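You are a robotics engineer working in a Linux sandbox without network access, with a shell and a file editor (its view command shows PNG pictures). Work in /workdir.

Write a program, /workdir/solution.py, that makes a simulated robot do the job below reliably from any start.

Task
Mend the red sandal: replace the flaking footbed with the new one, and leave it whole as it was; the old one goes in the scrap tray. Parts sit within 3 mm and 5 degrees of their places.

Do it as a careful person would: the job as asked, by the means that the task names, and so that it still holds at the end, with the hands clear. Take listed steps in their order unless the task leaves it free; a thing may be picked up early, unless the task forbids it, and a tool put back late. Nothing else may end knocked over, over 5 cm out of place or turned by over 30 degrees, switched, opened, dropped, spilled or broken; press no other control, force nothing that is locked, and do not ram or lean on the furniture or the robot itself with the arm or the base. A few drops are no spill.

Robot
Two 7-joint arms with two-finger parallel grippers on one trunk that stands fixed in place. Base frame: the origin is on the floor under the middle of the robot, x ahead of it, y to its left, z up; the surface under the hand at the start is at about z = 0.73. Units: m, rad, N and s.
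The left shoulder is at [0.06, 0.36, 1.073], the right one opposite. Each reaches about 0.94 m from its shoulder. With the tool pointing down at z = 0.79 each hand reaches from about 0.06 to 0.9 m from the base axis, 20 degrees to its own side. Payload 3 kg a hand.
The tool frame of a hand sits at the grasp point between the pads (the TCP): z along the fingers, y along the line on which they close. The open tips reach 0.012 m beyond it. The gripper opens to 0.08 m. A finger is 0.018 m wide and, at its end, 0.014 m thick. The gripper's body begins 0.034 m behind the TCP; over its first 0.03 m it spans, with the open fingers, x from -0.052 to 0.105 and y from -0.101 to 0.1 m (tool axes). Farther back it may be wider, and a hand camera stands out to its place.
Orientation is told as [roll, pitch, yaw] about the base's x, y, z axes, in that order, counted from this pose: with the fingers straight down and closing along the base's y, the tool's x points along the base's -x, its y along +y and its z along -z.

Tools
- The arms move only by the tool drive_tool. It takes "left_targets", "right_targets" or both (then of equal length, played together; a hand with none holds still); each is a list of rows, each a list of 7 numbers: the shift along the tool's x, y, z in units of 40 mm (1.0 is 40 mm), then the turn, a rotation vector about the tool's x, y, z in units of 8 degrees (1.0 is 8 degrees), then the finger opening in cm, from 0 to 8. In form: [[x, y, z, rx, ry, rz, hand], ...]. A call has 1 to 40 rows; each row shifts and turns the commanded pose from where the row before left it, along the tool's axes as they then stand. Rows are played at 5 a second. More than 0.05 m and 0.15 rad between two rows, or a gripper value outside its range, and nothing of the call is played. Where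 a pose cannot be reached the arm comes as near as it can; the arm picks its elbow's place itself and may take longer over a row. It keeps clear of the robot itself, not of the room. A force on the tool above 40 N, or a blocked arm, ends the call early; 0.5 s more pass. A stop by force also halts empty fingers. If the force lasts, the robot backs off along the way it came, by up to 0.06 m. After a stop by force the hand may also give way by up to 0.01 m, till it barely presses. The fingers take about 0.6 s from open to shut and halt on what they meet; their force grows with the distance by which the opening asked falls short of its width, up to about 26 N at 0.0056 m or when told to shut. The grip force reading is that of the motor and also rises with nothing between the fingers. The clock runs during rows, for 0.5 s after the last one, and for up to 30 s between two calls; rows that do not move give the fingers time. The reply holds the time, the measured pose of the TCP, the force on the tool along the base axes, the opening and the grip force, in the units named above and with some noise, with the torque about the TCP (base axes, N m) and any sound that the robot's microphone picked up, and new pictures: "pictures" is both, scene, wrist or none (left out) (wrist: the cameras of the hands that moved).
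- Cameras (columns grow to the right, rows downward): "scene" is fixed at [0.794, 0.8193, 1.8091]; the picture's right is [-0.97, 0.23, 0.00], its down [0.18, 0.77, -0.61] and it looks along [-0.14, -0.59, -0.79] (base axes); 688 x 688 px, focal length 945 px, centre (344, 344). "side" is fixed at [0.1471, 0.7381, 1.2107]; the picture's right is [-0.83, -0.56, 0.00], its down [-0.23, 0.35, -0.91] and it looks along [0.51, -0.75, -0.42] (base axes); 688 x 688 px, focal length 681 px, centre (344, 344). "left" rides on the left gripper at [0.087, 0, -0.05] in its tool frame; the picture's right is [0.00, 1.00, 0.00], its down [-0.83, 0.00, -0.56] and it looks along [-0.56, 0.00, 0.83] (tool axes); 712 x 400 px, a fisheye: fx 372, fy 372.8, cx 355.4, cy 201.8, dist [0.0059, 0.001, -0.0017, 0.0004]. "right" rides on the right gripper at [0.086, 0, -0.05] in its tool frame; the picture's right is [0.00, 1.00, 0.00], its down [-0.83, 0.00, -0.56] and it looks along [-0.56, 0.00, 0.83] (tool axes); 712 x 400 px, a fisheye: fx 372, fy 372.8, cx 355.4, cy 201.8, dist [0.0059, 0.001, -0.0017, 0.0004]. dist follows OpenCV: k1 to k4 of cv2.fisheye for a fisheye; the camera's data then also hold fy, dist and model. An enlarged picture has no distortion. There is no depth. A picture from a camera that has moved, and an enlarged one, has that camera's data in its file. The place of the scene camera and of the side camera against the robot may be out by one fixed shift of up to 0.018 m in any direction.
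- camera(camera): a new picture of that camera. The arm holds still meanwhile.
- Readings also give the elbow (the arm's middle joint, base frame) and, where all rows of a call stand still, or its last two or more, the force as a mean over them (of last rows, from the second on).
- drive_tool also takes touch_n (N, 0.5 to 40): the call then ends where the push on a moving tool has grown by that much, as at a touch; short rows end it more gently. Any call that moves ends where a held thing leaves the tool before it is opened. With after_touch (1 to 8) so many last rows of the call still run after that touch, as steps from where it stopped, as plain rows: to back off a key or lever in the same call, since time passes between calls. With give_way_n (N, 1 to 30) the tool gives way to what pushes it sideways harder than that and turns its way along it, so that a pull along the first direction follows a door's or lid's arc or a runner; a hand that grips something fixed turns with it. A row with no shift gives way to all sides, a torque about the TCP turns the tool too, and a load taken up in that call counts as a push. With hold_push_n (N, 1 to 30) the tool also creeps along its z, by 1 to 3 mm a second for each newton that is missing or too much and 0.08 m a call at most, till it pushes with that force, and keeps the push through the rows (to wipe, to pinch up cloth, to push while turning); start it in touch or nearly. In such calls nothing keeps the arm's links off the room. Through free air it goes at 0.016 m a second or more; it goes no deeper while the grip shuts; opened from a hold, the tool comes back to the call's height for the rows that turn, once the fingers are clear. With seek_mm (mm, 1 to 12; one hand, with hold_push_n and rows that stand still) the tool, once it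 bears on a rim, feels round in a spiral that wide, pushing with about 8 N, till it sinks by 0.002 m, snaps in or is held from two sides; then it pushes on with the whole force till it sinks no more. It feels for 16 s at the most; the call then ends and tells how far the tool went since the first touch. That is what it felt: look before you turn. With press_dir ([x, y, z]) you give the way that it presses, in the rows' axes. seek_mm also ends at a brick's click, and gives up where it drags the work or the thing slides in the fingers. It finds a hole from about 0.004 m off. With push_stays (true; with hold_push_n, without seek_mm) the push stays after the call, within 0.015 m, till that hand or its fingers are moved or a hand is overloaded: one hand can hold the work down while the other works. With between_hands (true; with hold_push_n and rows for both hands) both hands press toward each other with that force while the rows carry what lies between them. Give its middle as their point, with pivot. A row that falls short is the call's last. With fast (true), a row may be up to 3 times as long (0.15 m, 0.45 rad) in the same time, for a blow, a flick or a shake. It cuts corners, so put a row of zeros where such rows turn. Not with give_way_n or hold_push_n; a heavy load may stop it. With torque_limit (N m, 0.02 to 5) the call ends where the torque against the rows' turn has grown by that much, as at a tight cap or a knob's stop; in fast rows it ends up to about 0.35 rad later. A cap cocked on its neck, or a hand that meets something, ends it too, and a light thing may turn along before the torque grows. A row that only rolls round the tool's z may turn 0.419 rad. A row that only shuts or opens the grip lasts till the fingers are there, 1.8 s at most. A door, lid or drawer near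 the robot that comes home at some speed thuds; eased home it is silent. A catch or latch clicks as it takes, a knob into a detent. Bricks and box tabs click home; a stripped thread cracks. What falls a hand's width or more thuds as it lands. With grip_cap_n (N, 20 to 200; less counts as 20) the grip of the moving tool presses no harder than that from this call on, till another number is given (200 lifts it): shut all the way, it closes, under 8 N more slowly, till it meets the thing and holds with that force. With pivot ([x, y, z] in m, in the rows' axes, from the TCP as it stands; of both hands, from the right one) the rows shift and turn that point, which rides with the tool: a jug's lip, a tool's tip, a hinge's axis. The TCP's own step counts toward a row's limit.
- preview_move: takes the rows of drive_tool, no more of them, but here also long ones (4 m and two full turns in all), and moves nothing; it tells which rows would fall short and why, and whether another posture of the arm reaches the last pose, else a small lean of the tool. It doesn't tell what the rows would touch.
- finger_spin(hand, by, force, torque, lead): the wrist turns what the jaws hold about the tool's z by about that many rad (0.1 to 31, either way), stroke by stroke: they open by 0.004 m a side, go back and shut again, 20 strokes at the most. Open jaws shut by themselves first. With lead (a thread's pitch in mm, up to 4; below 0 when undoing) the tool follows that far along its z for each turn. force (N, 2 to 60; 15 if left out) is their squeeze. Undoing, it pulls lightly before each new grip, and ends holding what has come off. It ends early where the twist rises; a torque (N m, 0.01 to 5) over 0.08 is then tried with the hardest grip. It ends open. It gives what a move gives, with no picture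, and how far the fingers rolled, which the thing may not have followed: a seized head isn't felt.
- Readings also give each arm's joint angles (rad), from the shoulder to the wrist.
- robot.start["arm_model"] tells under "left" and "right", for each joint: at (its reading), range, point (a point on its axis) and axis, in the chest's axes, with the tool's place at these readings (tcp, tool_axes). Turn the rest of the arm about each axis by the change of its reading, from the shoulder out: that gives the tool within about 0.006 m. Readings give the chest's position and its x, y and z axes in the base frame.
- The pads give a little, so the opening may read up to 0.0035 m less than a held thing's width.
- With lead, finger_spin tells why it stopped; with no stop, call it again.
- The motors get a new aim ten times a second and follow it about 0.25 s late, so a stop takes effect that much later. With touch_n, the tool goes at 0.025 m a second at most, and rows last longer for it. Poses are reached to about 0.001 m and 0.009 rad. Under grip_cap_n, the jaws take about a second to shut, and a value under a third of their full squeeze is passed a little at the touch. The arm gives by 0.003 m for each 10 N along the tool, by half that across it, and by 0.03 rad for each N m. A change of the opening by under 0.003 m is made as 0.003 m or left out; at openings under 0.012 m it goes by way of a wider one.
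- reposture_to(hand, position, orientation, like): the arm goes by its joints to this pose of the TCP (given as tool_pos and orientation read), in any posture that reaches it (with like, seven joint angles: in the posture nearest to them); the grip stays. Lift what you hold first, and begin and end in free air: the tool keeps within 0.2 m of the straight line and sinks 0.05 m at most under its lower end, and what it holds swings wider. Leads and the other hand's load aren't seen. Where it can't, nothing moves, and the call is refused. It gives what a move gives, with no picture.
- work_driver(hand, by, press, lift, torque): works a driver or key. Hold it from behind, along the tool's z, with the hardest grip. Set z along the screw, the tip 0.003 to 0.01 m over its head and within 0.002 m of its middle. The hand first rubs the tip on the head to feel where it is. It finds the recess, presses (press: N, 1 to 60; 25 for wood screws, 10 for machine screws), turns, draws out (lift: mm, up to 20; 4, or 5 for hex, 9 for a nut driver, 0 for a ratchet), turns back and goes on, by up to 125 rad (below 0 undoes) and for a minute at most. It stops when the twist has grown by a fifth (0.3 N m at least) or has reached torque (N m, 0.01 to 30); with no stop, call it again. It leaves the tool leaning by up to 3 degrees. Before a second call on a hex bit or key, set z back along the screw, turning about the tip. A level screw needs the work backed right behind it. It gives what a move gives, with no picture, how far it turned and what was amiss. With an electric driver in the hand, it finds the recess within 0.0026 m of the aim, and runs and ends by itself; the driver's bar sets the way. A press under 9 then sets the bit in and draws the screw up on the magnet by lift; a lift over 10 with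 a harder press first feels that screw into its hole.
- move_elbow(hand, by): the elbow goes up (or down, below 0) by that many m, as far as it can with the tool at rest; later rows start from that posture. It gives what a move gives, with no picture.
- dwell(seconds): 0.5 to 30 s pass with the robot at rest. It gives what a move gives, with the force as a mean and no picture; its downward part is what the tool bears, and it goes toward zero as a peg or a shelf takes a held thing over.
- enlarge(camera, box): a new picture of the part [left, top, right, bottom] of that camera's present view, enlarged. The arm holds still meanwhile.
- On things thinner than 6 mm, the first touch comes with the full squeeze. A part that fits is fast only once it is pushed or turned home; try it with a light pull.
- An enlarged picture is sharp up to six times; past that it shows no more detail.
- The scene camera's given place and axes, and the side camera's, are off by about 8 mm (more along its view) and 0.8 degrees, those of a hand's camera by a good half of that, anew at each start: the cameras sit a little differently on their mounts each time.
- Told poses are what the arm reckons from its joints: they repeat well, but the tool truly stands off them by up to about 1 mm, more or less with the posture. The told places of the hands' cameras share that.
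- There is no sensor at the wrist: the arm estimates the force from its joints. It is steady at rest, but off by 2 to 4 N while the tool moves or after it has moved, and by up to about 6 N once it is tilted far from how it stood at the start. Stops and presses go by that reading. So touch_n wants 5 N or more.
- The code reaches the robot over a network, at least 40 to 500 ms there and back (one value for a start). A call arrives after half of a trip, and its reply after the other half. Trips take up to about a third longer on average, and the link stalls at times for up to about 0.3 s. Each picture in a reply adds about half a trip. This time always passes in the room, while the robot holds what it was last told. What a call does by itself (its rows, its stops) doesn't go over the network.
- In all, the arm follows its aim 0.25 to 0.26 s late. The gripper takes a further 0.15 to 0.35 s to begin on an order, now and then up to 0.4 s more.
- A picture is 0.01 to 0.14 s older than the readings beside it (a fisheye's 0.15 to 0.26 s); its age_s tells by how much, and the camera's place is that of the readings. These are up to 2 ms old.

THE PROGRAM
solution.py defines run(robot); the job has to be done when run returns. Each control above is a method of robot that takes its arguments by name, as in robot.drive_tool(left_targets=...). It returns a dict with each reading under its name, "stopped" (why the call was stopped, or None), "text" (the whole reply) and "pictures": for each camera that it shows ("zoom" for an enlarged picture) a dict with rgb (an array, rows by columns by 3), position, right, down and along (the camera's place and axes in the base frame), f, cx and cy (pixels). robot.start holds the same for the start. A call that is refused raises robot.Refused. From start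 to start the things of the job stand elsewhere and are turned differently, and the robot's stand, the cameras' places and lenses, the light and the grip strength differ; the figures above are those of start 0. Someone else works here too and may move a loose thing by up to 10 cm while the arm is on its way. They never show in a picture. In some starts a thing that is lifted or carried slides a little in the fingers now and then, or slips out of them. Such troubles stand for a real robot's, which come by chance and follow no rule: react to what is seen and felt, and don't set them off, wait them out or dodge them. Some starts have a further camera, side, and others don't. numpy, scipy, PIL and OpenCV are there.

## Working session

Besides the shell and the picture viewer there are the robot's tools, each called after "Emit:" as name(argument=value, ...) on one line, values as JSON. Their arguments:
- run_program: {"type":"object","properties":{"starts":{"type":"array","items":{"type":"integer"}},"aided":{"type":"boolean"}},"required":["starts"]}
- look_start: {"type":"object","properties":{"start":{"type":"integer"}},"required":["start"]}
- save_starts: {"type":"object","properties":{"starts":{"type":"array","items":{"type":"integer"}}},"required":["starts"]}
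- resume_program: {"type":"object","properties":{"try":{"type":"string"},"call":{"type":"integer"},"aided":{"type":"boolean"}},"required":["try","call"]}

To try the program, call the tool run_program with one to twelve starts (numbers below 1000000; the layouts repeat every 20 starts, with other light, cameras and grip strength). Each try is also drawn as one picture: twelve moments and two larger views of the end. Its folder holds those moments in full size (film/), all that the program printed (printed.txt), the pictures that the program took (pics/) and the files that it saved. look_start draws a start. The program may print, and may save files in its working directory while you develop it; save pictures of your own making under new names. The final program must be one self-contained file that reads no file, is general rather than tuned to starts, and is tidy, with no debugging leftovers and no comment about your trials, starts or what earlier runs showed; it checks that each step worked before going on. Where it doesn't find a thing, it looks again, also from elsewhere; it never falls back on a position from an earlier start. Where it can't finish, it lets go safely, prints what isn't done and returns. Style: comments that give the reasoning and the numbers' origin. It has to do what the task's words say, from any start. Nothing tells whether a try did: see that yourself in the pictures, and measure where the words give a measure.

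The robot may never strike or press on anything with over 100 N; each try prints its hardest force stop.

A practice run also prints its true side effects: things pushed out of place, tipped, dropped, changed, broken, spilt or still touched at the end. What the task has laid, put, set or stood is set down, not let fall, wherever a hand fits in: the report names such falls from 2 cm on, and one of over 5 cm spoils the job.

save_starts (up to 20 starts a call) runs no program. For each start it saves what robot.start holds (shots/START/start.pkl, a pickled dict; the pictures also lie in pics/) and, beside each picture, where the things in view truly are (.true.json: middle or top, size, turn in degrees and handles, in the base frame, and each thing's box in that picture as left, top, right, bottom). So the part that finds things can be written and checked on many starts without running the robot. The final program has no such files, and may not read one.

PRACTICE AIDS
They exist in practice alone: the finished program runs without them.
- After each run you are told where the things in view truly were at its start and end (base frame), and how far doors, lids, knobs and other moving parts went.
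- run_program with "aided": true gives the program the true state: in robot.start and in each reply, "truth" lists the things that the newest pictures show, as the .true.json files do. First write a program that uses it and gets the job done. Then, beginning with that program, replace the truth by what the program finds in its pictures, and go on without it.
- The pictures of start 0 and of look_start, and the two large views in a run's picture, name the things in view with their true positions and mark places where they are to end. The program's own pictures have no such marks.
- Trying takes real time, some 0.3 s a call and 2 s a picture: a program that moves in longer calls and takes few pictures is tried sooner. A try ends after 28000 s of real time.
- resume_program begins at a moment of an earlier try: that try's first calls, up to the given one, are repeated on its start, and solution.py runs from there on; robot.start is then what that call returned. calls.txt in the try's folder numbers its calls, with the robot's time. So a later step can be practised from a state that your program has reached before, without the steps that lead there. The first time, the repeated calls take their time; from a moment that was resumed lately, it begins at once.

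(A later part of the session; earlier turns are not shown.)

```bash
cd /workdir; sed -n 335,700p src/f_job.py
```

```text
        others each time and facing along x, the way in which a hand is freest to lean."""
        scene = self.scene
        room = scene.room(part)
        pitch = 0.045 if roomy else 0.015
        places = level(np.mgrid[0.28:0.8:pitch, -0.6:0.6:pitch].reshape(2, -1).T, scene.height)
        places = places[room(places) > 35 * MM]
        cost = np.linalg.norm(places - part.pose[:3, 3], axis=1)
        if roomy:
            cost += 0.2 * self.random.random(len(places)) - 10 * room(places)
        strap = part in (scene.toe, scene.ankle)
        if strap:
            # It is too tall to pass a footbed over, so it keeps off the lane between tray and new footbed.
            lane = np.linspace(scene.sandal.pose[:3, 3], [scene.tray.pose[:3, 3], scene.new.pose[:3, 3]], 30)
            cost += 4 * np.maximum(0.18 - cKDTree(lane.reshape(-1, 3)).query(places)[0], 0)
        if strap or roomy:
            # A hand that has no choice of yaw needs its whole span between the part and the leaflet.
            cost += 4 * np.maximum(0.21 - cKDTree(scene.fixtures).query(places)[0], 0)
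        quarters = np.array([0, 90, -90, 180]) * DEG
        yaws = quarters[[0, 3, 1, 2]] if roomy else heading(part.pose) + quarters[:4 if part.round else 1]
        outline = part.mesh.cloud[::len(part.mesh.cloud) // 100 + 1]
        poses = (shift(*place) @ turn(z=yaw) for place in places[np.argsort(cost)] for yaw in yaws)
        return (T for T in poses if room(apply(T, outline)).min() > 35 * MM)

    def tray_places(self, part):
        """Poses along the middle of the tray, the lesser turn first. The fingertips reach 6.5 mm
        below a footbed, so it is let go 9 mm over the tray's floor, which is 4 mm thick."""
        return sorted((self.scene.tray.pose @ shift(z=13 * MM) @ turn(z=yaw) for yaw in (0, np.pi)),
                      key=lambda T: angle(T, part.pose))

    def put_down(self, hand, target):
        """Lower the held part to 1 mm over a pose, or till it or the hand is about to touch."""
        part = hand.load

        def release():
            pose = raised(target, MM) @ inv(hand.hold)
            lowest = apply(pose, corners(hand_boxes(part.opening)))[:, 2].min()
            return raised(pose, max(self.scene.height + MM - lowest, 0))

        self.travel(hand, raised(release(), 10 * MM))
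        self.see_hold(hand, self.look(hand, part))
        hand.creep(release())
        views = self.let_go(hand)
        part.pose = target
        return views

    def set_aside(self, part):
        """Take a part off the sandal and stand it on the table."""
        hand, target = self.pick(part, self.free_places(part), avoid=apply(self.scene.tray.pose, TRAY_LID))
        self.track(part, self.put_down(hand, target))

    def scrap(self, part):
        """Lay the old footbed in the tray."""
        tray = self.scene.tray
        if self.scene.is_scrapped():
            return
        hand, target = self.pick(part, self.tray_places(part))
        place = inv(tray.pose) @ target
        self.hover(hand, tray, place)
        views = self.put_down(hand, tray.pose @ place)
        part.pose = tray.pose @ raised(place, -9 * MM)
        self.track(part, views)
        self.track(tray, views)
        if not self.scene.is_scrapped():
            raise Setback(f'{part.name} does not lie in the tray')

    def thread(self, hand, goal):
        """Lower the held part over its posts. One that stops 3 mm short has caught on a tip; then
        it feels around, by the 1.3 mm that a tip is tapered, unless the fingers have lost it."""
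        hand.creep(goal)
        for offset in circle(0, 0, 1.3 * MM, 4):
            if (hand.pose - goal)[2, 3] > 3 * MM and hand.gap > hand.load.width / 2:
                aim = shift(*offset) @ goal
                hand.move(raised(aim, (hand.pose - goal)[2, 3] + 4 * MM), stride=2 * MM)
                hand.creep(aim)
        if distance(hand.pose, goal) > 4 * MM:
            raise Setback(f'{hand.load.name} does not go down on its seat')

    def put_on(self, part):
        """Lower a part onto its posts, or the pad into its hole. A cap is pressed the last
        2.5 mm, till it clicks; that takes 6 to 10 N."""
        scene, sandal = self.scene, self.scene.sandal
        if part in scene.seated:
            return
        turns = sorted(wrap(np.arange(part.symmetry) * 2 * np.pi / part.symmetry), key=abs) if part.round else [0]
        hand, target = self.pick(part, [sandal.pose @ part.seat @ turn(z=a) for a in turns])
        place = inv(sandal.pose) @ target
        self.hover(hand, sandal, place)
        hand.sounds = ''
        self.thread(hand, raised(sandal.pose @ place @ inv(hand.hold), 2.5 * MM * (part in scene.caps)))
        if part in scene.caps:
            force = hand.press(20, 12 * MM, until='snap')
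            # The arm has given by 0.3 mm for each newton, and would jump when the fingers open.
            hand.move(raised(hand.pose, max(force, 0) * 0.3 * MM))
            if 'snap' not in hand.sounds:
                raise Setback(f'{part.name} did not click')
        views = self.let_go(hand)
        scene.set_seated(part, True)
        self.track(part, views)
        spread = np.array([1 * MM, 1 * MM, 1.5 * MM, 1.5 * DEG, 1.5 * DEG, 1 * DEG * (not part.round)])
        part.pose, support = fit(part.mesh, part.pose, views, spread, others=scene.shapes(part))
        good = support > SEEN and scene.sits_right(part)
        scene.put(sandal, sandal.pose)
        if not good:
            raise Setback(f'{part.name} does not seem to sit right')

    # ----- sliding the sandal

    def rooms(self, stations):
        """The room around the sandal at stations (x, y, yaw)."""
        sandal = self.scene.sandal
        outline = sandal.mesh.cloud[::25, :2] @ [1, 1j]
        points = outline * np.exp(1j * stations[..., 2:]) + stations[..., :1] + 1j * stations[..., 1:2]
        return self.scene.room(sandal)(np.stack([points.real, points.imag], -1)).min(-1)

    def route(self, goal, swing):
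        """Poses of the sandal on a way with one bend that keeps clear of everything, while it
        turns by an angle. The way is the best of 150 drawn by chance."""
        pose = self.scene.sandal.pose
        start, end = station(pose), np.r_[goal[:2, 3], heading(pose) + swing]
        bends = start + self.random.random((150, 3)) * (end - start)
        bends += self.random.normal(size=(150, 3)) * [0.04, 0.04, 0.1]
        ways = np.concatenate([np.linspace(start, bends, 15), np.linspace(bends, end, 15)]).swapaxes(0, 1)
        rooms = self.rooms(ways)
        lengths = np.linalg.norm(np.diff(ways, axis=1) * [1, 1, 0.1], axis=2).sum(1)
        best = np.argmin(50 * (np.maximum(0.03 - rooms, 0) ** 2).sum(1) + 0.2 * lengths)
        if rooms[best].min() < min(8 * MM, rooms[best, [0, -1]].min() - MM):
            raise Setback('there is no clear way for the sandal')
        return [shift(x, y, pose[2, 3]) @ turn(z=yaw) for x, y, yaw in ways[best]]

    def slide(self, sandal, goal):
        """Guide the sandal over the table without lifting it. It turns the way round that suits
        the wrist, and in two grips if the turn is too long for one."""
        swing, targets = wrap(heading(goal) - heading(sandal.pose)), [goal]
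        if abs(swing) > 90 * DEG:
            targets.append(next(T for T in self.route(goal, swing) if angle(T, sandal.pose) > abs(swing) / 2))
        hand, grip, target = self.choose(sandal, targets, sandal.grips)
        self.take_hold(hand, sandal, grip)
        swing = hand.angles(target @ inv(hand.hold))[2] - hand.angles(hand.pose)[2]
        stages = [hand.pose] + [T @ inv(hand.hold) for T in self.route(target, swing)]
        hand.follow([T for A, B in zip(stages, stages[1:]) for T in hand.path(A, B, 12 * MM)])
        self.track(sandal, self.let_go(hand))
        if target is not goal:
            self.slide(sandal, goal)

    def turn_to_work(self, sandal, shunned=None):
        """Toe away from the robot and near its middle, so that each hand has a side to itself. With
        its middle 0.24 m from a shunned part, the straps leave room for a hand there at any yaw."""
        grid = np.mgrid[0.44:0.7:0.01, -0.12:0.125:0.01].reshape(2, -1).T
        stations = np.vstack([station(sandal.pose), level(grid, 0)])
        rooms = self.rooms(stations)
        merit = np.minimum(rooms, 0.06) - 0.2 * np.hypot(stations[:, 0] - 0.5, stations[:, 1])
        if shunned:
            apart = np.linalg.norm(stations[:, :2] - shunned.centre[:2], axis=1)
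            merit += 0.5 * (rooms > 20 * MM) * np.minimum(apart, 0.24)
        merit[0] += 0.02 if abs(stations[0, 2]) < 10 * DEG else -1
        if merit.argmax():
            self.slide(sandal, shift(*stations[merit.argmax(), :2], self.scene.height))

    def put_back(self, sandal):
        """Back to where it stood, unless someone has moved something there meanwhile."""
        if self.rooms(station(self.home)) > 3 * MM:
            self.slide(sandal, self.home)

    # ----- setbacks

    def back_off(self, hand):
        """Free a hand of all but a part that it carries. A part that is down on its seat stays
        there, since a cap that has clicked unheard would take the sandal along."""
        scene, part = self.scene, hand.load
        if part:
            # Fingers that have just lost their part need another moment to shut.
            hand.set_fingers(0)
            scene.put(part, hand.pose @ hand.hold)
            if hand.gap > 1.5 * MM and part is not scene.sandal and scene.misfit(part)[0] > 5 * MM:
                scene.set_seated(part, False)
                return hand.unwind()
        hand.load = None
        if hand.opening == 0 and hand.gap > 1.5 * MM:
            hand.set_fingers(min(hand.gap + 16 * MM, 80 * MM))
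        if hand.pose[2, 3] < scene.height + 0.12:
            hand.drive(hand.path(hand.pose, hand.pose @ BACK, 15 * MM))
        hand.unwind()

    def unload(self, hand):
        """Put a carried part down: a footbed on its stand or in the tray, others on the table,
        upright if the hand can get them so and else as they are held."""
        scene, part = self.scene, hand.load
        cloud = scene.cloud(part)
        berths = [scene.stand] if part is scene.new else self.tray_places(part) if part is scene.old else []
        places = list(islice(self.free_places(part), 60))
        for target in berths + places + [T @ part.mesh.toppled(tipping(part.pose)) for T in places]:
            pose = raised(target, 10 * MM) @ inv(hand.hold)
            if self.is_clear(pose, cloud, part.opening) and self.can_work(hand, [pose]):
                return self.put_down(hand, target)
        raise Setback(f'there is nowhere to put {part.name}')

    def find(self, thing):
        """Look for a thing within 0.16 m of where it was, since it may have been moved by 0.1 m
        or have fallen; failing that, for one that leans on something, and then all over the
        table. Then look at it closely. A part may lie on the table, the stand or the sole."""
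        scene, mesh, loose = self.scene, thing.mesh, thing in self.scene.parts
        heights = (1 * MM, 22 * MM) if loose else (0,)

        def looks():
            views = []
            for hand in sorted(self.hands, key=lambda hand: -hand.side * thing.centre[1]):
                if len(views) < 2 and not hand.load:
                    views += self.look_around(hand, thing)
            return views if len(views) > 1 else views + self.survey()

        before, clicked = thing.pose, thing in scene.seated
        if loose:
            scene.set_seated(thing, False)
        views = looks()
        found = [self.detect(thing, views, thing.rests, heights, 0.16)]
        if loose and found[0][1] < SURE:
            slants = [mesh.toppled(25 * DEG, yaw) for yaw in np.arange(1 if thing.round else 6) * 60 * DEG]
            found.append(self.detect(thing, views, slants, (1 * MM, 14 * MM), 0.16))
        if found[-1][1] < SURE:
            found.append(self.detect(thing, views + self.survey(), thing.rests, heights))
        scene.put(thing, max(found, key=lambda f: f[1])[0])
        views = looks()
        pose, support = self.detect(thing, views, thing.rests, heights, 10 * MM)
        if support < SEEN:
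            scene.put(thing, before)
            raise Setback(f'{thing.name} is not to be found')
        if thing.round and abs(pose[2, 2]) > 0.9:
            # Upside down it has the same outline; only the rim of its hole or peg tells.
            flipped = pose @ shift(*mesh.centre) @ turn(y=np.pi) @ shift(*-mesh.centre)
            enlarged = [view for view in views if view.lens.get('model') != 'fisheye']
            pose = max((pose, flipped), key=lambda T: explained(mesh, T, enlarged, scene.shapes(thing)))
        scene.put(thing, scene.grounded(mesh, pose) if loose else pose)
        if not loose:
            self.track(thing, views)
        elif scene.misfit(thing)[0] < 10 * MM:
            self.track(scene.sandal, views)
            scene.set_seated(thing, scene.sits_right(thing) and (clicked or thing not in scene.caps))

    def regrip(self, part):
        """Take a part to a roomy place, and on the way turn a toppled one back about the line between
        the pads; returns whether a hand could. At the table the hand can lean 25 degrees towards its
        camera and 45 away from it, and a part on its side rights itself from there. One that is
        upside down would roll back, so the hand leans 62 degrees and lets go up to 19 mm higher."""
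        pose = part.pose
        fall = tipping(pose) if lean(pose) > TOPPLED else 0.0
        spins = np.arange(0, 360, 30) * DEG if part.round and abs(pose[2, 2]) > 0.9 else [0.0]
        righting = (87, (25,), 19 * MM) if abs(fall) > 150 * DEG else (70, (25, -45), 12 * MM)
        for swing, tilts, lift in [righting] * bool(fall) + [(0, (0, 20, -20, -40), 12 * MM)]:
            ways = [shift(*part.mesh.centre) @ turn(y=-fall) @ grip
                    for grip in grips((0, 0, 0), (0, 180), tilts, (0.5,))]
            tipped = part.mesh.toppled(fall - np.clip(fall, -swing * DEG, swing * DEG))
            for spin in spins:
                part.pose = pose @ turn(z=spin)
                with suppress(Cramped):
                    targets = (raised(place, lift) @ tipped for place in islice(self.free_places(part, True), 60))
                    hand, target = self.pick(part, targets, ways if fall or part.round else None)
                    self.put_down(hand, raised(target, -lift))
                    self.find(part)
                    return True
        part.pose = pose
        return False

    def make_way(self, part):
        """Get a part out into the open, sliding the sandal off first if no hand fits beside it.
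        Then the sandal goes to the best place there now is. A bare sole offers no grip and stays."""
        sandal = self.scene.sandal
        if part is not sandal and part not in self.scene.seated and not self.regrip(part):
            self.turn_to_work(sandal, part)
            self.regrip(part)
        with suppress(Cramped):
            self.turn_to_work(sandal)

    def recover(self, thing, cramped):
        """Get both hands free, learn again where the sandal and a thing are, and see to it that
        the thing stands upright where a hand can get at it."""
        scene = self.scene
        for hand in self.hands:
            self.back_off(hand)
        if self.home is None:
            return
        scene.sandal.lost |= thing is scene.sandal or thing in scene.seated
        for base in (scene.sandal, scene.tray):
            if base.lost:
                self.find(base)
        for hand in self.hands:
            if hand.load:
                self.unload(hand)
        if thing is not scene.sandal:
            self.find(thing)
        # Upside down, a part takes two turns; it may have to be brought into the open first.
        for count in range(6):
            if lean(thing.pose) > TOPPLED or (cramped and count == 0):
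                self.make_way(thing)
        if lean(thing.pose) > TOPPLED:
            raise Setback(f'{thing.name} cannot be stood up')

    # ----- the whole

    def insist(self, action, thing):
        """Do a step, and after a setback recover and repeat it. Returns whether it got done."""
        cramped = False
        for attempt in range(ATTEMPTS):
            self.attempt = attempt
            try:
                if attempt:
                    self.recover(thing, cramped)
                action(thing)
                return True
            except self.setbacks as setback:
                cramped = isinstance(setback, Cramped)
                print(f'Setback: {setback}.')
        return False

    def clear_hands(self):
        """Put down what is held and take both hands away, as far as that can be done."""
        for move in (self.back_off, lambda hand: hand.load and self.unload(hand), self.rest):
            for hand in self.hands:
                with suppress(*self.setbacks):
                    move(hand)

    def mend(self):
        """The caps hold the straps, and the pad's peg goes through the footbed into the sole."""
        scene = self.scene
        stack = scene.caps + [scene.ankle, scene.toe, scene.pad]
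        steps = ([('find', self.get_bearings, scene.sandal), ('turn', self.turn_to_work, scene.sandal)]
                 + [('take off', self.set_aside, part) for part in stack]
                 + [('throw out', self.scrap, scene.old)]
                 + [('put on', self.put_on, part) for part in [scene.new] + stack[::-1]]
                 + [('put back', self.put_back, scene.sandal)])
        while steps and self.insist(*steps[0][1:]):
            steps.pop(0)
        self.clear_hands()
        print('Not done: ' + ', '.join(f'{verb} {thing.name}' for verb, _, thing in steps) if steps else 'Done.')


def run(robot):
    Job(robot).mend()
```

```bash
cd /workdir; cat src/d_hand.py; cat src/b_parts.py
```

```text
# ---------------------------------------------------------------------------------------------
# The hands
# ---------------------------------------------------------------------------------------------

DOWN = turn(y=np.pi)
FINGERTIP = 12 * MM
# All joints but the third, which rolls the upper arm.
BUT_ROLL = np.arange(7) != 2


class Setback(Exception):
    """A step did not go as planned."""


class Cramped(Setback):
    """No hand fits where it would have to go."""


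def pointing(yaw, tilt=0.0):
    """The tool's axes with the fingers down. At yaw 0 they close along y and the camera is on
    the robot's side; a positive tilt leans the hand over towards its camera."""
    return turn(z=yaw) @ turn(y=-tilt) @ DOWN


def aimed(point, yaw, elevation, reach):
    """The tool pose from which its camera looks down at a point."""
    axes = pointing(yaw, np.arcsin(MOUNT[2, 2]) - elevation)
    return shift(*point) @ axes @ shift(*-apply(MOUNT, [0, 0, reach]))


def raised(T, height):
    return shift(z=height) @ T


def hand_boxes(opening):
    """The room that a hand takes up, as (low corner, high corner) in the tool frame, from the
    gripper's description and from pictures of it. All but the fingers get 4 mm to spare."""
    g = opening / MM / 2
    finger = np.array([[(-9, g, -6), (9, g + 14, 12)],
                       [(-9, g + 8, -20), (9, g + 26, -6)],
                       [(-10, g + 14, -34), (10, g + 36, -20)]])
    body = [(-20, -101, -110), (20, 101, -34)]
    side_box = [(-52, -16, -82), (-20, 16, -46)]
    camera = [(20, -13, -100), (109, 13, -49)]
    wrist = [(-55, -55, -300), (55, 55, -105)]
    rest = np.array([body, side_box, camera, wrist]) + [[-4], [4]]
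    return np.concatenate([finger, np.sort(finger * [1, -1, 1], axis=1), rest]) * MM


def corners(boxes):
    return np.concatenate([boxes[:, np.array(k), [0, 1, 2]] for k in np.ndindex(2, 2, 2)])


def clearance(boxes, pose, points):
    """The least distance between boxes at a pose and a cloud of points."""
    local = apply(inv(pose), points)
    near = ((local > boxes.min((0, 1)) - 0.05) & (local < boxes.max((0, 1)) + 0.05)).all(1)
    local = local[near, None]
    outside = np.maximum(np.maximum(boxes[:, 0] - local, local - boxes[:, 1]), 0)
    return np.sqrt((outside ** 2).sum(2).min(initial=0.05 ** 2))


class Arm:
    """The chain of seven joints, as the robot describes it, in the chest's frame."""

    def __init__(self, model):
        self.at, self.axes, self.points = (np.array(model[key]) for key in ('at', 'axis', 'point'))
        self.limits = np.transpose(model['range'])
        self.tool = shift(*model['tcp']) @ turn(*Rotation.from_matrix(np.transpose(model['tool_axes'])).as_rotvec())

    def chain(self, joints):
        """The tool's pose, and each joint's axis and a point on it; the fourth is the elbow."""
        T, axes, points = np.eye(4), [], []
        for turned, axis, point in zip(joints - self.at, self.axes, self.points):
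            axes.append(T[:3, :3] @ axis)
            points.append(apply(T, point))
            T = T @ shift(*point) @ turn(*axis * turned) @ shift(*-point)
        return T @ self.tool, np.array(axes), np.array(points)

    def is_bound(self, joints, margin):
        """Whether a joint is near a stop, or the forearm has rolled by more than 100 degrees: the
        wrist is then turning over, and comes to its stops on most straight ways."""
        return np.min([joints - self.limits[0], self.limits[1] - joints]) < margin or abs(joints[4]) > 100 * DEG

    def solve(self, joints, goal, free=1):
        """The least change of the free joints that takes the tool to a pose nearby.
        With all of them free, that is also how the arm itself follows a row."""
        for _ in range(3):
            T, axes, points = self.chain(joints)
            miss = np.r_[(goal - T)[:3, 3], Rotation.from_matrix(goal[:3, :3] @ T[:3, :3].T).as_rotvec()]
            slopes = np.c_[np.cross(axes, T[:3, 3] - points), axes].T * free
            joints = joints + np.linalg.pinv(slopes, 0.01) @ miss
        return joints


class Hand:
    """One arm with its gripper and camera. Both hands share the latest readings."""

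    def __init__(self, robot, readings, name):
        self.robot, self.readings, self.name = robot, readings, name
        self.side = 1 if name == 'left' else -1
        self.arm, self.camera = Arm(robot.start['arm_model'][name]), Camera()
        self.chest = self.pose @ inv(self.arm.chain(self.joints)[0])
        self.opening = 80 * MM
        # The wrist turns about 155 degrees either way from this yaw.
        self.easy_yaw = -self.side * 60 * DEG
        # The part in the fingers, and its pose in the tool frame.
        self.load, self.hold = None, None
        self.sounds = ''

    @property
    def pose(self):
        axes = Rotation.from_euler('xyz', self.readings[self.name + '_orientation'])
        return shift(*self.readings[self.name + '_tool_pos']) @ turn(*axes.as_rotvec()) @ DOWN

    @property
    def joints(self):
        return np.array(self.readings[self.name + '_joint angles'])

    @property
    def gap(self):
        return self.readings[self.name + '_finger_gap']

    @property
    def bearing(self):
        """The upward force on the tool."""
        return self.readings[self.name + '_ft_force'][2]

    @property
    def shell(self):
        """Points along the edges of the room that the hand takes up, as an obstacle for the other."""
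        edges = [np.linspace(*corners(box[None]).reshape(2, 4, 3), 8) for box in hand_boxes(self.opening)]
        return apply(self.pose, np.reshape(edges, (-1, 3)))

    def note(self, reply):
        self.readings.update(reply)
        self.sounds += ''.join(line for line in reply['text'].splitlines() if line.startswith('heard'))

    def angles(self, T):
        """Roll, pitch and yaw, the yaw counted within the wrist's range."""
        roll, pitch, yaw = Rotation.from_matrix((T @ DOWN)[:3, :3]).as_euler('xyz')
        return np.array([roll, pitch, wrap(yaw, self.easy_yaw)])

    def path(self, A, B, stride=45 * MM):
        """Poses on the straight way from A to B, within a row's limits of each other."""
        a, b = self.angles(A), self.angles(B)
        n = int(max(distance(A, B) / stride, abs(b - a).sum() / 0.14)) + 1
        return [shift(*(A + k * (B - A))[:3, 3]) @ turn(*Rotation.from_euler('xyz', a + k * (b - a)).as_rotvec()) @ DOWN
                for k in np.arange(1, n + 1) / n]

    def rows(self, poses):
        steps = [inv(A) @ B for A, B in zip([self.pose] + poses, poses)]
        return [[*(T[:3, 3] / (40 * MM)).tolist(),
                 *(Rotation.from_matrix(T[:3, :3]).as_rotvec() / (8 * DEG)).tolist(),
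                 float(self.opening * 100)] for T in steps]

    def drive(self, poses, **options):
        """Go through the poses and come to rest. Returns whether something stopped the hand."""
        rows = self.rows(poses + poses[-1:])
        for first in range(0, len(rows), 40):
            self.note(self.robot.drive_tool(**{self.name + '_targets': rows[first:first + 40]}, **options))
            if self.readings['stopped']:
                return True
        return False

    def elbow_out(self, joints):
        """How far the elbow stands out beyond the shoulder, towards where a wall may be."""
        points = self.arm.chain(joints)[2]
        return self.side * (points[3, 1] - points[0, 1])

    def until_elbow_strays(self, poses):
        """How many of the poses the arm passes till its upper arm has rolled too far: with the
        elbow 15 mm out, or past 0.7 rad, from where it gets hard to bring back."""
        joints = self.joints
        most = max(0.7, abs(joints[2]) + 0.15)
        for count, T in enumerate(poses, 1):
            joints = self.arm.solve(joints, inv(self.chest) @ T)
            if abs(joints[2]) > (0.2 if self.elbow_out(joints) > 15 * MM else most):
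                break
        return count

    def follow(self, poses):
        """Drive through free air. The arm lands within a few mm, so more than 10 mm is a miss."""
        while poses:
            count = self.until_elbow_strays(poses)
            goal = poses[count - 1]
            if self.drive(poses[:count]):
                raise Setback(f'the {self.name} hand was stopped ({self.readings["stopped"]})')
            if distance(self.pose, goal) > 10 * MM or angle(self.pose, goal) > 4 * DEG:
                raise Setback(f'the {self.name} hand fell short')
            poses = poses[count:]
            if poses:
                self.swing_elbow()
                poses = self.path(self.pose, poses[0]) + poses[1:]

    def move(self, *goals, stride=45 * MM):
        """Go straight from goal to goal. The arm lags 0.25 s, so it waits two rows at a corner."""
        poses = []
        for A, B in zip((self.pose,) + goals, goals):
            if distance(A, B) + angle(A, B) > 1e-6:
                poses += poses[-1:] * 2 + self.path(A, B, stride)
        self.follow(poses or [self.pose])

    def settle(self, goal, within):
        """Take out what the joints' friction leaves over from a move; turns count at 80 mm."""
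        for _ in range(3):
            if max(distance(self.pose, goal), 0.08 * angle(self.pose, goal)) > within:
                self.move(goal)

    def creep(self, goal, slow=6 * MM):
        """Go on to a pose unless something is touched; returns whether something was. A stop
        comes 0.25 s late, so the last stretch goes in rows of 1.5 mm."""
        share = 1 - min(slow / max(distance(self.pose, goal), 1e-9), 1)
        near = goal.copy()
        near[:3, 3] = (self.pose + share * (goal - self.pose))[:3, 3]
        return self.drive(self.path(self.pose, near, 4 * MM) + self.path(near, goal, 1.5 * MM), touch_n=7)

    def press(self, force, depth, until=None):
        """Push straight down in steps of 1.2 mm (4 N at the most, as the arm gives) until the
        force has grown by that much or a sound is heard. Returns how far the force has grown."""
        idle = self.bearing
        for _ in range(round(depth / (1.2 * MM))):
            stopped = self.drive([raised(self.pose, -1.2 * MM)])
            if stopped or self.bearing - idle >= force or (until and until in self.sounds):
                break
        return self.bearing - idle

    def set_fingers(self, opening):
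        self.opening = opening
        self.note(self.robot.drive_tool(**{self.name + '_targets': self.rows([self.pose])}))

    def reposture(self, pose, like):
        """Go by the joints to a pose, in the posture nearest to the given one."""
        self.note(self.robot.reposture_to(hand=self.name, position=pose[:3, 3].tolist(),
                                          orientation=wrap(self.angles(pose)).tolist(), like=like.tolist()))

    def swing_elbow(self, roll=0.0):
        """Set the upper arm's roll, the third joint, with the tool at rest. At 0 the elbow is at
        its highest, at 0.5 rad some 6 cm further out. The arm goes by its joints; in stages of
        about 0.3 rad that keeps the tool within 4 mm of its place."""
        pose, like = self.pose, self.joints
        with suppress(self.robot.Refused):
            for stage in np.linspace(like[2], roll, int(abs(roll - like[2]) / 0.03) + 2):
                like = self.arm.solve(np.r_[like[:2], stage, like[3:]], inv(self.chest) @ pose, free=BUT_ROLL)
                if self.arm.is_bound(like, 0.1):
                    break
                if abs(like - self.joints).max() > (0.15 if stage == roll else 0.28):
                    self.reposture(pose, like)

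    def unwind(self):
        """Get an arm that is bound out of it by its joints: the elbow opens by 0.5 rad, which
        lifts the hand some 0.2 m, and from there the arm takes its first posture."""
        if self.arm.is_bound(self.joints, 0.05):
            for like in (self.joints - 0.5 * np.eye(7)[3], self.arm.at):
                with suppress(self.robot.Refused):
                    self.reposture(self.chest @ self.arm.chain(like)[0], like)

    def is_handy(self, pose):
        """Whether the arm has an easy posture for a pose. Close to the body the elbow folds up and
        moves out, and a hand that leans towards the shoulder bends the wrist backwards."""
        joints = self.arm.at * BUT_ROLL
        for T in self.path(self.chest @ self.arm.tool, pose, 0.1):
            joints = self.arm.solve(joints, inv(self.chest) @ T, free=BUT_ROLL)
        return not self.arm.is_bound(joints, 0.15) and self.elbow_out(joints) < 30 * MM and joints[5] > -0.1

    def can_reach(self, poses):
        """Whether the arm gets through the poses, in this order, from where it is."""
        if not all(self.is_handy(T) for T in poses):
            return False
        # A row turns the shorter way round, so long turns are cut up to keep the wrist's way.
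        stages = [T for A, B in zip([self.pose] + poses, poses) for T in self.path(A, B, 1.0)[::-8][::-1]]
        return 'every row is in reach' in self.robot.preview_move(**{self.name + '_targets': self.rows(stages)})['text']

    def look(self, mesh=None, pose=None):
        """Take a picture, and an enlarged one as well of a small mesh at that pose."""
        picture = self.robot.camera(camera=self.name)['pictures'][self.name]
        views = [View(picture, self.camera, self.pose[:3, 3], self.gap)]
        if mesh is not None and mesh.radius < 30 * MM:
            centre = apply(pose, mesh.centre)
            half = min(picture['f'] * (mesh.radius + 15 * MM) / np.linalg.norm(centre - views[0].pose[:3, 3]), 190)
            u, v = np.clip(views[0].project(centre), half, np.array(picture['rgb'].shape[1::-1]) - half)
            box = [int(u - half), int(v - half), int(u + half), int(v + half)]
            reply = self.robot.enlarge(camera=self.name, box=box)
            views.append(View(reply['pictures']['zoom'], self.camera, self.pose[:3, 3], self.gap))
        return views
# ---------------------------------------------------------------------------------------------
# The things of the job. All sizes are in mm and were measured in the hand cameras' pictures.
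# Each thing's origin is the middle of its underside; x points to the toe.
# ---------------------------------------------------------------------------------------------

POSTS = [(-60, 49), (55, 58), (-60, -49), (55, -58)]
SOLE_TOP, FOOTBED_TOP, TAB_TOP = 19, 24, 27
OUTLINE = np.array([pair.split(',') for pair in """
    122.5,7.1 120.9,12.4 117.3,18.2 111.3,24.6 103.2,31.6 96,36.5 88.3,40.6 80.5,43.1
    72.5,44.4 68.8,46.6 67.1,49.2 65.7,51.7 65.2,59.8 63.9,63.4 61.7,65.6 59.4,67.4 54.4,68.5
    49.3,66.8 45.9,63.5 44.5,59.6 44.3,52.4 43.6,49.3 42,46.3 39.2,44.1 1.3,30.7 -16.7,25.7
    -26.2,23.8 -36.9,24.1 -42.4,25.3 -46.1,27.1 -48.1,30.1 -49.5,33.2 -49.4,49.5 -50.9,54.3
    -53.7,57.2 -57.1,59.1 -60.4,59.4 -64.2,58.7 -67.1,56.5 -69.5,53.6 -70.4,49.9 -70.8,41.4
    -72.4,38.5 -74.7,35.7 -79.5,34.1 -92.2,34.3 -99,33 -106.3,29.8 -112.9,24.3 -117.2,18.8
    -120.2,12.8 -122.3,4.9 -122.5,-2.4 -121.6,-8.5 -119.5,-14.5 -116.5,-19.9 -112.1,-25.2
    -106.1,-30 -98.8,-33.1 -91.6,-34.3 -79.5,-34.1 -75.2,-35.6 -73,-37.9 -71,-40.9 -70.4,-50
    -69.6,-53.6 -66.7,-56.9 -63.8,-58.8 -60.8,-59.4 -57.8,-59.2 -54.9,-58 -52.5,-56.3
    -50.9,-54 -49.6,-50.9 -49.5,-39.5 -48.2,-35.3 -46.1,-32.9 -43.3,-30.8 -40,-30.3
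    -36.4,-30.1 -25,-31.9 38.2,-45.6 41.1,-47.4 43.3,-50.5 44.3,-53.5 44.6,-60.2 46.5,-64.5
    50.4,-67.4 55.3,-68.6 60.6,-66.9 62.7,-64.9 64.5,-62.6 65.5,-59 65.5,-48.7 67.8,-43.8
    71.4,-41.3 80.5,-38.3 87.7,-34.8 94.8,-30.1 102.9,-23.1 110.6,-15.3 117.7,-6.3 121.4,0.8
    """.split()], float)


def subdivided(outline, longest):
    return np.vstack([np.linspace(a, b, int(np.linalg.norm(b - a) // longest) + 1, endpoint=False)
                      for a, b in zip(outline, np.roll(outline, -1, axis=0))])


def sole_solids():
    """The footbed's outline with a scalloped waist, on a thin dark outsole, with four posts."""
    x, y = subdivided(OUTLINE, 6).T
    waist = np.where((x > -45) & (x < 40), 20.8 + (x + 10) ** 2 / 75, np.inf)
    outline = np.c_[x, np.clip(y, -waist, waist)]
    post = lathe([(2.8, 0), (2.8, 12), (1.5, 15)], BRASS, n=12)
    return ([plate(outline, [], (4, SOLE_TOP), BROWN, RED), block((-105, 90), (-19, 19), (0, 4), BLANK)]
            + [moved(post, *place, SOLE_TOP) for place in POSTS])


def footbed_solids(paint):
    holes = [circle(x, y, 3.5, 12) for x, y in POSTS] + [circle(-90, 0, 8.9)]
    vertices, faces, paints = plate(subdivided(OUTLINE, 9), holes, (0.2, 4.9), paint, ANY)
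    toe = (vertices[faces, 0].mean(1) > 66) & (paints == paint)
    return [(vertices, faces, np.where(toe, RED, paints))]


def tab_solids(x, y, root, back, front):
    """A strap's two flat tabs, each with a hole for a post at (x, +-y)."""
    a = np.linspace(0.15, np.pi - 0.15, 11)
    end = np.c_[x + 10.5 * np.cos(a), y + 10.5 * np.sin(a)]
    outline = subdivided(np.vstack([[(back, root), (front, root)], end]), 8)
    tab = plate(outline, [circle(x, y, 3.55, 12)], (0, 3), RED, RED)
    return [tab, mirrored(tab)]


def toe_strap_solids():
    """An arch that widens towards its top, with a pale stripe down the middle."""
    u = np.linspace(0, np.pi, 29)
    u -= 0.175 * np.sin(4 * u)
    y, z = 45 * np.sign(np.cos(u)) * abs(np.cos(u)) ** 0.66, 40.7 * abs(np.sin(u)) ** 0.85
    along = unit(np.gradient(np.c_[y, z], axis=0))
    inner = np.c_[y - 2.2 * along[:, 1], np.maximum(z + 2.2 * along[:, 0], 0)]
    half = 14.6 + 4.4 * z / 40.7
    rings = [np.c_[k * half, y, z] for k in (-1, -0.34, 0.34, 1)] + [np.c_[k * half, inner] for k in (1, -1)]
    return [loft(np.stack(rings, 1), [RED, WHITE, RED, RED, DARK, RED])] + tab_solids(0, 58, 44, -14.8, 14.8)


def band_solid(path, z, closed=False):
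    """Upright leather, 1.9 mm thick and lined inside, along an anticlockwise path."""
    along = unit(np.roll(path, -1, axis=0) - np.roll(path, 1, axis=0) if closed else np.gradient(path, axis=0))
    inner = path - 1.9 * along[:, ::-1] * [1, -1]
    rings = [level(path, z[0]), level(path, z[1]), level(inner, z[1]), level(inner, z[0])]
    return loft(np.stack(rings, 1), [RED, RED, DARK, RED], closed)


def ankle_strap_solids():
    """A heel cup, two uprights and an oval ring with a buckle."""
    ring = band_solid(circle(0, 0, 1, 36) * [41.2, 31.2] + [1, 0], (52, 64), closed=True)
    heel = circle(0, 0, 1, 36)[9:28] * [37.6, 33.1] + [-3.9, 0]
    cup = band_solid(np.vstack([[(32, 30.9), (2, 33)], heel, [(2, -33), (32, -30.9)]]), (0, 23.7))
    upright = loft([level([(x, y), (x + 14, y), (x + 14, y - 1.9), (x, y - 1.9)], z)
                    for x, y, z in [(-3.4, 32.9, 23.7), (-5.4, 32, 52)]], [RED, RED, DARK, RED], ends=(BLANK, BLANK))
    buckle = block((7, 26), (-36, -30), (49, 65), BLANK)
    return [ring, cup, upright, mirrored(upright), buckle] + tab_solids(18, 49, 31, 2.6, 33.1)


def tray_solids():
    """A shallow pan with a rolled rim. Its foot is rounded and in shadow, so it shows no edge."""
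    def rim(inset, z):
        corner = circle(135, 78.5, 14 - inset, 16)[:5]
        return level(np.vstack([corner, corner[::-1] * [-1, 1], -corner, corner[::-1] * [1, -1]]), z)
    rings = [rim(9, 0), rim(1.5, 25), rim(0, 27), rim(1.5, 29), rim(4, 29), rim(11, 4)]
    return [loft(rings, [[BLANK]] + [[GREY]] * 4, ends=(GREY, GREY))]


def finger_solids():
    """One finger in the tool frame, its pad's face at y = 0: a dark pad on a white shank."""
    corner = circle(4, 6.6, 4.8, 16)[:5]
    half = np.vstack([[(8.8, -6.2)], corner])
    profile = np.vstack([half, half[::-1] * [-1, 1]])
    n = len(profile)
    tip = loft([np.insert(profile, 1, y, axis=1) for y in (0, 9.3, 14.1)],
               [[DARK] * n, [WHITE] * (n - 1) + [BLANK]], ends=(DARK, WHITE))
    shank = loft([level([(-9, a), (9, a), (9, b), (-9, b)], z) for a, b, z in [(8.3, 16, -6.3), (20, 36, -34)]], BLANK)
    return [tip, shank]


TRAY_RIM = np.array([147, 90, 25]) * MM
CAP_PROFILE = [(0.3, 8), (3, 8), (3, 0), (6.8, 0), (6.8, 8), (6.6, 10.1), (3.6, 11.7), (0.5, 12.1)]
PAD_PROFILE = [(8, 0), (8, 5), (17.7, 5), (17.9, 13.6), (10, 14.6), (1, 15)]

FINGER = Mesh(finger_solids(), 1.0)
```

```bash
cd /workdir; cat dev/probe2.py; echo ------; cat dev/tprobe.py; echo -----; cat dev/build.sh; echo ----; cat dev/spy.py; echo; cat dev/pops2.py; ls runs | tail -30
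```

```text
def run(robot):
    job = Job(robot); L, R = job.left, job.right; L.opening = R.opening = 0; T = L.pose
    def pull(n):
        F = []; L.sounds = ''
        for k in range(n):
            s = L.drive([raised(L.pose, 0.6 * MM)]); F.append(L.bearing)
            if s or 'pop' in L.sounds: break
        print('pull', F, R.bearing, L.sounds, s, np.round((L.pose - T)[:3, 3] * 1e3, 1))
    def push():
        L.sounds = ''; f = L.press(20, 12 * MM, until='snap'); print('push', f, L.sounds, np.round((L.pose - T)[:3, 3] * 1e3, 1)); L.move(raised(L.pose, max(f, 0) * 0.3 * MM))
    R.press(5, 6 * MM)
    pull(8); push(); pull(12)
    if 'pop' in L.sounds:
        L.move(raised(L.pose, 8 * MM)); L.creep(raised(T, 2.5 * MM)); push(); L.set_fingers(25 * MM); L.set_fingers(0); pull(12)
------

def tjob(robot):
    job = Job(robot); sc = job.scene
    def tr():
        out = {}
        for c in ('scene',):
            for t in robot.camera(camera=c)['truth']:
                if 'centre' in t: out.setdefault(t['name'], []).append(t)
        return out
    t = tr(); s = t['red sandal sole'][0]
    P = lambda t, z: shift(t['centre'][0], t['centre'][1], z) @ turn(z=t['yaw'] * DEG)
    sc.height = s['centre'][2] - 0.017; sc.put(sc.sandal, P(s, sc.height)); sc.put(sc.new, P(t['new footbed'][0], sc.height + 0.016))
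    sc.put(sc.tray, P(t['scrap tray'][-1], sc.height) @ turn(z=90 * DEG)); job.home = sc.sandal.pose
    job.track = lambda *a: None; job.look = lambda *a: None
    for h in job.hands: h.opening = h.gap if h.gap > 0.002 else 0
    return job
def trial(job, cap, n=9):
    hand = job.left if cap.seat[1, 3] > 0 else job.right; holder = job.other(hand)
    job.rest(holder); job.take_hold(hand, cap, cap.grips[0]); job.hold_down(holder, cap); F = []
    for k in range(n):
        s = hand.drive([raised(hand.pose, 0.6 * MM)]); F.append(hand.bearing)
        if s or 'pop' in hand.sounds: break
    print(cap.name, F, holder.bearing, hand.sounds, holder.sounds, s)
    holder.move(raised(holder.pose, 6 * MM), stride=2 * MM); hand.set_fingers(cap.opening); hand.load = None; hand.sounds = ''
    holder.move(holder.pose @ BACK); hand.move(hand.pose @ BACK)
-----
#!/bin/bash
cd /workdir
python3 - "$@" <<'P'
import glob,sys
s='\n\n'.join(open(f).read().rstrip('\n')+'\n' for f in sorted(glob.glob('src/[a-z]_*.py')))
for f in sys.argv[1:]: s+=open('dev/'+f+'.py').read()
open('solution.py','w').write(s); compile(s,'solution.py','exec')
P
----

# ======== development only ========
import pickle, os, time as _time, sys as _sys
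_S = dict(n=0, truth=[], log=open('spy.txt', 'w'), job=None, calls=0, t0=_time.time(), last={})
def _log(*a):
    print('[%d %.0fs]' % (_S['calls'], _S['job'].left.readings['clock'] if _S['job'] else 0), *a, file=_S['log'], flush=True)
class _Robot:
    def __init__(s, r): s.r = r; s.start = r.start; s.Refused = r.Refused; s.note(r.start)
    def note(s, rep):
        tr = [t for t in rep.get('truth') or [] if 'centre' in t]
        if tr: _S['truth'] = tr
        if 'right_elbow' in rep: _S['elb'] = [min(_S.get('elb', [0, 0])[0], rep['right_elbow'][1]), max(_S.get('elb', [0, 0])[1], rep['left_elbow'][1])]
        for t in tr:
            if t['name'] in ('scrap tray', 'leaflet', 'red sandal sole'):
                o = _S['last'].get(t['name']); _S['last'][t['name']] = t['centre']
                if o and np.linalg.norm(np.subtract(o, t['centre'])) > (0.0015 if t['name'] != 'red sandal sole' else 0.006): _log('   ## moved', t['name'], o, t['centre'])
    def __getattr__(s, k):
        def f(**kw):
            t = _time.time(); rep = getattr(s.r, k)(**kw); q = _S.setdefault('T', {}).setdefault(k, [0, 0]); q[0] += 1; q[1] += _time.time() - t; _S['calls'] += 1; s.note(rep)
            if k == 'drive_tool':
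                ex = [l[:260] for l in rep['text'].split('\n') if not l.startswith(('left_', 'right_', 'chest', 'clock', 'stops so', 'left joints', 'right joints'))]
                if ex: _log('   ', ex)
            if k == 'reposture_to': _log('    reposture', kw['hand'], rep[kw['hand'] + '_joint angles'][2], rep[kw['hand'] + '_elbow'], rep['stopped'] or '')
            if rep.get('right_elbow', [0, 0])[1] < -0.385 and k == 'drive_tool': _log('    ELBOW', rep['right_elbow'], rep['right_tool_pos'], rep['right_joint angles'][2])
            if k == 'preview_move' and 'every row' not in rep['text']: _log('    preview:', rep['text'][:150].replace('\n', ' '))
            return rep
        return f
_NAMES = {'the sandal': 'red sandal sole', 'the scrap tray': 'scrap tray', 'the old footbed': 'flaking footbed', 'the new footbed': 'new footbed', 'the heel pad': 'heel pad', 'the toe strap': 'toe strap', 'the ankle strap': 'ankle strap'}
def _name(mesh):
    sc = _S['job'].scene
    for t in sc.parts + [sc.tray]:
        if t.mesh is mesh: return _NAMES.get(t.name, 'brass cap')
    return 'red sandal sole'
_CEN = {'red sandal sole': 17, 'scrap tray': 15, 'flaking footbed': 2.5, 'new footbed': 2.5, 'heel pad': 7.5, 'toe strap': 20.5, 'ankle strap': 32, 'brass cap': 6}
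def _err(name, T):
    c = apply(T, [0, 0, _CEN[name] * MM]); ts = [t for t in _S['truth'] if t['name'] == name]
    if not ts: return 'no truth'
    t = min(ts, key=lambda t: np.linalg.norm(c - t['centre']))
    return 'err %s yaw %.0f/%.0f tilt %.0f/%.0f' % (np.round((c - t['centre']) * 1000, 1), heading(T) / DEG, t['yaw'], lean(T) / DEG, t['tilt'])
_fit = fit
def fit(mesh, pose, views, spread, frame=None, others=(), **kw):
    T, sup = _fit(mesh, pose, views, spread, frame, others, **kw); name = _name(mesh); _S['n'] += 1
    d = inv(frame if frame is not None else shift(*pose[:3, 3]))
    rv = Rotation.from_matrix((d @ T @ inv(pose) @ inv(d))[:3, :3]).as_rotvec() / DEG
    by = _sys._getframe(1); by = by.f_back if by.f_code.co_name == 'fit_tightest' else by; by = by.f_back if by.f_code.co_name.startswith('<') else by; by = by.f_code.co_name
    _log('  fit %d %s %s sup %.2f moved %s %s %s' % (_S['n'], by, name, sup, np.round(((d @ T)[:3, 3] - (d @ pose)[:3, 3]) * 1000, 1), np.round(rv, 1), _err(name, T)))
    ids = []
    for v in views:
        if not hasattr(v, 'id'):
            v.id = _S['v'] = _S.get('v', 0) + 1
            pickle.dump(dict(lens=v.lens, place=v.tool[:3, 3], gap=v.gap, truth=_S['truth']), open('view%d.pkl' % v.id, 'wb'))
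        ids.append((v.id, v.camera.mount, v.camera.tint))
    sc = _S['job'].scene
    def key(m):
        for i, t in enumerate(sc.parts + [sc.tray]):
            if t.mesh is m: return i
        for parts, a in sc._assemblies.items():
            if a is m: return tuple(sc.parts.index(p) for p in parts)
    pickle.dump(dict(mesh=key(mesh), pose=pose, views=ids, spread=spread, frame=frame, others=[(key(m), P) for m, P in others], T=T, sup=sup, name=name, by=by), open('fit%d.pkl' % _S['n'], 'wb'))
    return T, sup
_cal = calibrate
def calibrate(views, mesh=None, pose=None):
    r = _cal(views, mesh, pose)
    _log('  calibrate %d views' % len(views), _err('red sandal sole', r) if mesh else '', [np.round((c.mount - MOUNT)[:3, 3] * 1000, 1) for c in {v.camera for v in views}])
    return r
def _wrap(cls, k, post=None):
    f = getattr(cls, k)
    def g(self, *a, **kw):
        d = [getattr(x, 'name', None) for x in a]
        if cls is Job: _log(k, [x for x in d if x], 'real %.0f' % (_time.time() - _S['t0']))
        try: r = f(self, *a, **kw)
        except Setback as e:
            _log('  !!', k, e); _log('     gaps', [round(h.gap * 1000, 1) for h in _S['job'].hands], [np.round(h.pose[:3, 3], 3) for h in _S['job'].hands]); raise
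        if post: post(self, a, r)
        return r
    g.__name__ = k; setattr(cls, k, g)
for _k in ('get_bearings', 'set_aside', 'scrap', 'put_on', 'slide', 'recover', 'unload', 'regrip', 'make_way'):
    if hasattr(Job, _k): _wrap(Job, _k)
_wrap(Hand, 'press', lambda h, a, r: _log('  press', h.name, 'F %.1f' % r, np.round(h.pose[:3, 3], 4)))
_wrap(Hand, 'creep', lambda h, a, r: _log('  creep', h.name, 'stopped' if r else '', 'at', np.round(h.pose[:3, 3], 3), np.round(h.angles(h.pose) / DEG), 'off', np.round((h.pose - a[0])[:3, 3] * 1000, 1), 'F %.1f' % h.bearing))
_wrap(Hand, 'set_fingers', lambda h, a, r: a[0] or _log('  shut', h.name, 'gap %.1f' % (h.gap * 1000), 'gf', h.readings[h.name + '_gripper_force']))
_wrap(Hand, 'settle', lambda h, a, r: a[1] < 0.0005 and _log('  settle off', np.round((h.pose - a[0])[:3, 3] * 1000, 1), '%.2f deg' % (angle(h.pose, a[0]) / DEG)))
_det = Job.detect
def _d(self, thing, *a, **kw):
    T, sup = _det(self, thing, *a, **kw); _log('  DETECT', thing.name, 'sup %.2f' % sup, np.round(T[:3, 3], 3), _err(_name(thing.mesh), T)); return T, sup
Job.detect = _d
_isc = Job.is_clear
def _c(self, pose, cloud, opening, margin=1.5 * MM):
    if margin == 0: _log('  clearance %.1f' % (1000 * clearance(hand_boxes(opening), pose, cloud)))
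    return _isc(self, pose, cloud, opening, margin)
Job.is_clear = _c
_init = Job.__init__
def _i(self, robot): _init(self, robot); _S['job'] = self
Job.__init__ = _i
_run = run
def run(robot):
    r = _Robot(robot); _run(r)
    for c in ('scene', 'left', 'right'): r.camera(camera=c)
    _log('end real %.0f cpu %.0f' % (_time.time() - _S['t0'], _time.process_time()), {k: (v[0], round(v[1])) for k, v in _S['T'].items()}, 'elbows', _S['elb'])
_cho = Job.choose
def _ch(self, part, *a, **kw):
    try: r = _cho(self, part, *a, **kw)
    except Cramped:
        sc = self.scene; _S['cr'] = _S.get('cr', 0) + 1
        if _S['cr'] < 60: pickle.dump(dict(poses=[t.pose for t in sc.parts + [sc.tray, sc.sandal]], seated=[sc.parts.index(p) for p in sc.seated], part=part.name, height=sc.height), open('cramped%d.pkl' % _S['cr'], 'wb'))
        raise
    if _sys._getframe(2).f_code.co_name == 'regrip': _log('  regrip by', r[0].name, np.round(r[0].angles(part.pose @ r[1]) / DEG), '->', np.round(r[0].angles(r[2] @ r[1]) / DEG), np.round(r[2][:3, 3], 3))
    return r
Job.choose = _ch
_wrap(Job, 'find', lambda j, a, r: _log('  FOUND', a[0].name, np.round(a[0].pose[:3, 3], 3), _err(_name(a[0].mesh), a[0].pose)))
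_wrap(Job, 'pop_off', lambda j, a, r: _log('  pop_off', a[0].sounds, 'hand F %.1f holder F %.1f' % (a[0].bearing, a[1].bearing)))

import glob,re,collections
for f in sorted(glob.glob('runs/0[1-3]*_start*/spy.txt')):
    cur=None;inpop=False;last=''
    for l in open(f):
        m=re.match(r'\[(\d+) ',l)
        if not m: continue
        k=re.search(r"\] (set_aside|put_on|slide|scrap|recover) \['the (.*?)'\]",l)
        if k: cur=k.group(1)+' '+k.group(2)
        if 'pop_off [' in l: inpop=True
        elif re.search(r'  pop_off ',l): inpop=False
        elif "['heard" in l or "'heard" in l or 'passed its limit' in l:
            s=re.findall(r"heard: [^']*",l)+re.findall(r"\((\w+) hand\): the force",l)
            if s==['heard: pop'] and inpop: continue
            if s==['heard: snap'] and cur.startswith('put_on') and 'cap' in cur: continue
            if any('thud' in x for x in s): continue
            print(f[5:-8],m.group(1),cur,s,'inpop' if inpop else '','| after',last[:60])
        if not re.search(r'fit|reposture|heard',l): last=l.split(']',1)[1].strip()
033_start201
033_start202
033_start204
033_start205
033_start206
033_start207
033_start208
033_start210
033_start211
033_start214
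033_start215
034_start200
035_start200
036_start200
037_start200
038_start200
039_start200
040_start200
041_start200
042_start200
043_start200
044_start200
045_start200
046_start200
047_start200
048_start200
049_start200
050_start200
051_start200
052_start200
```

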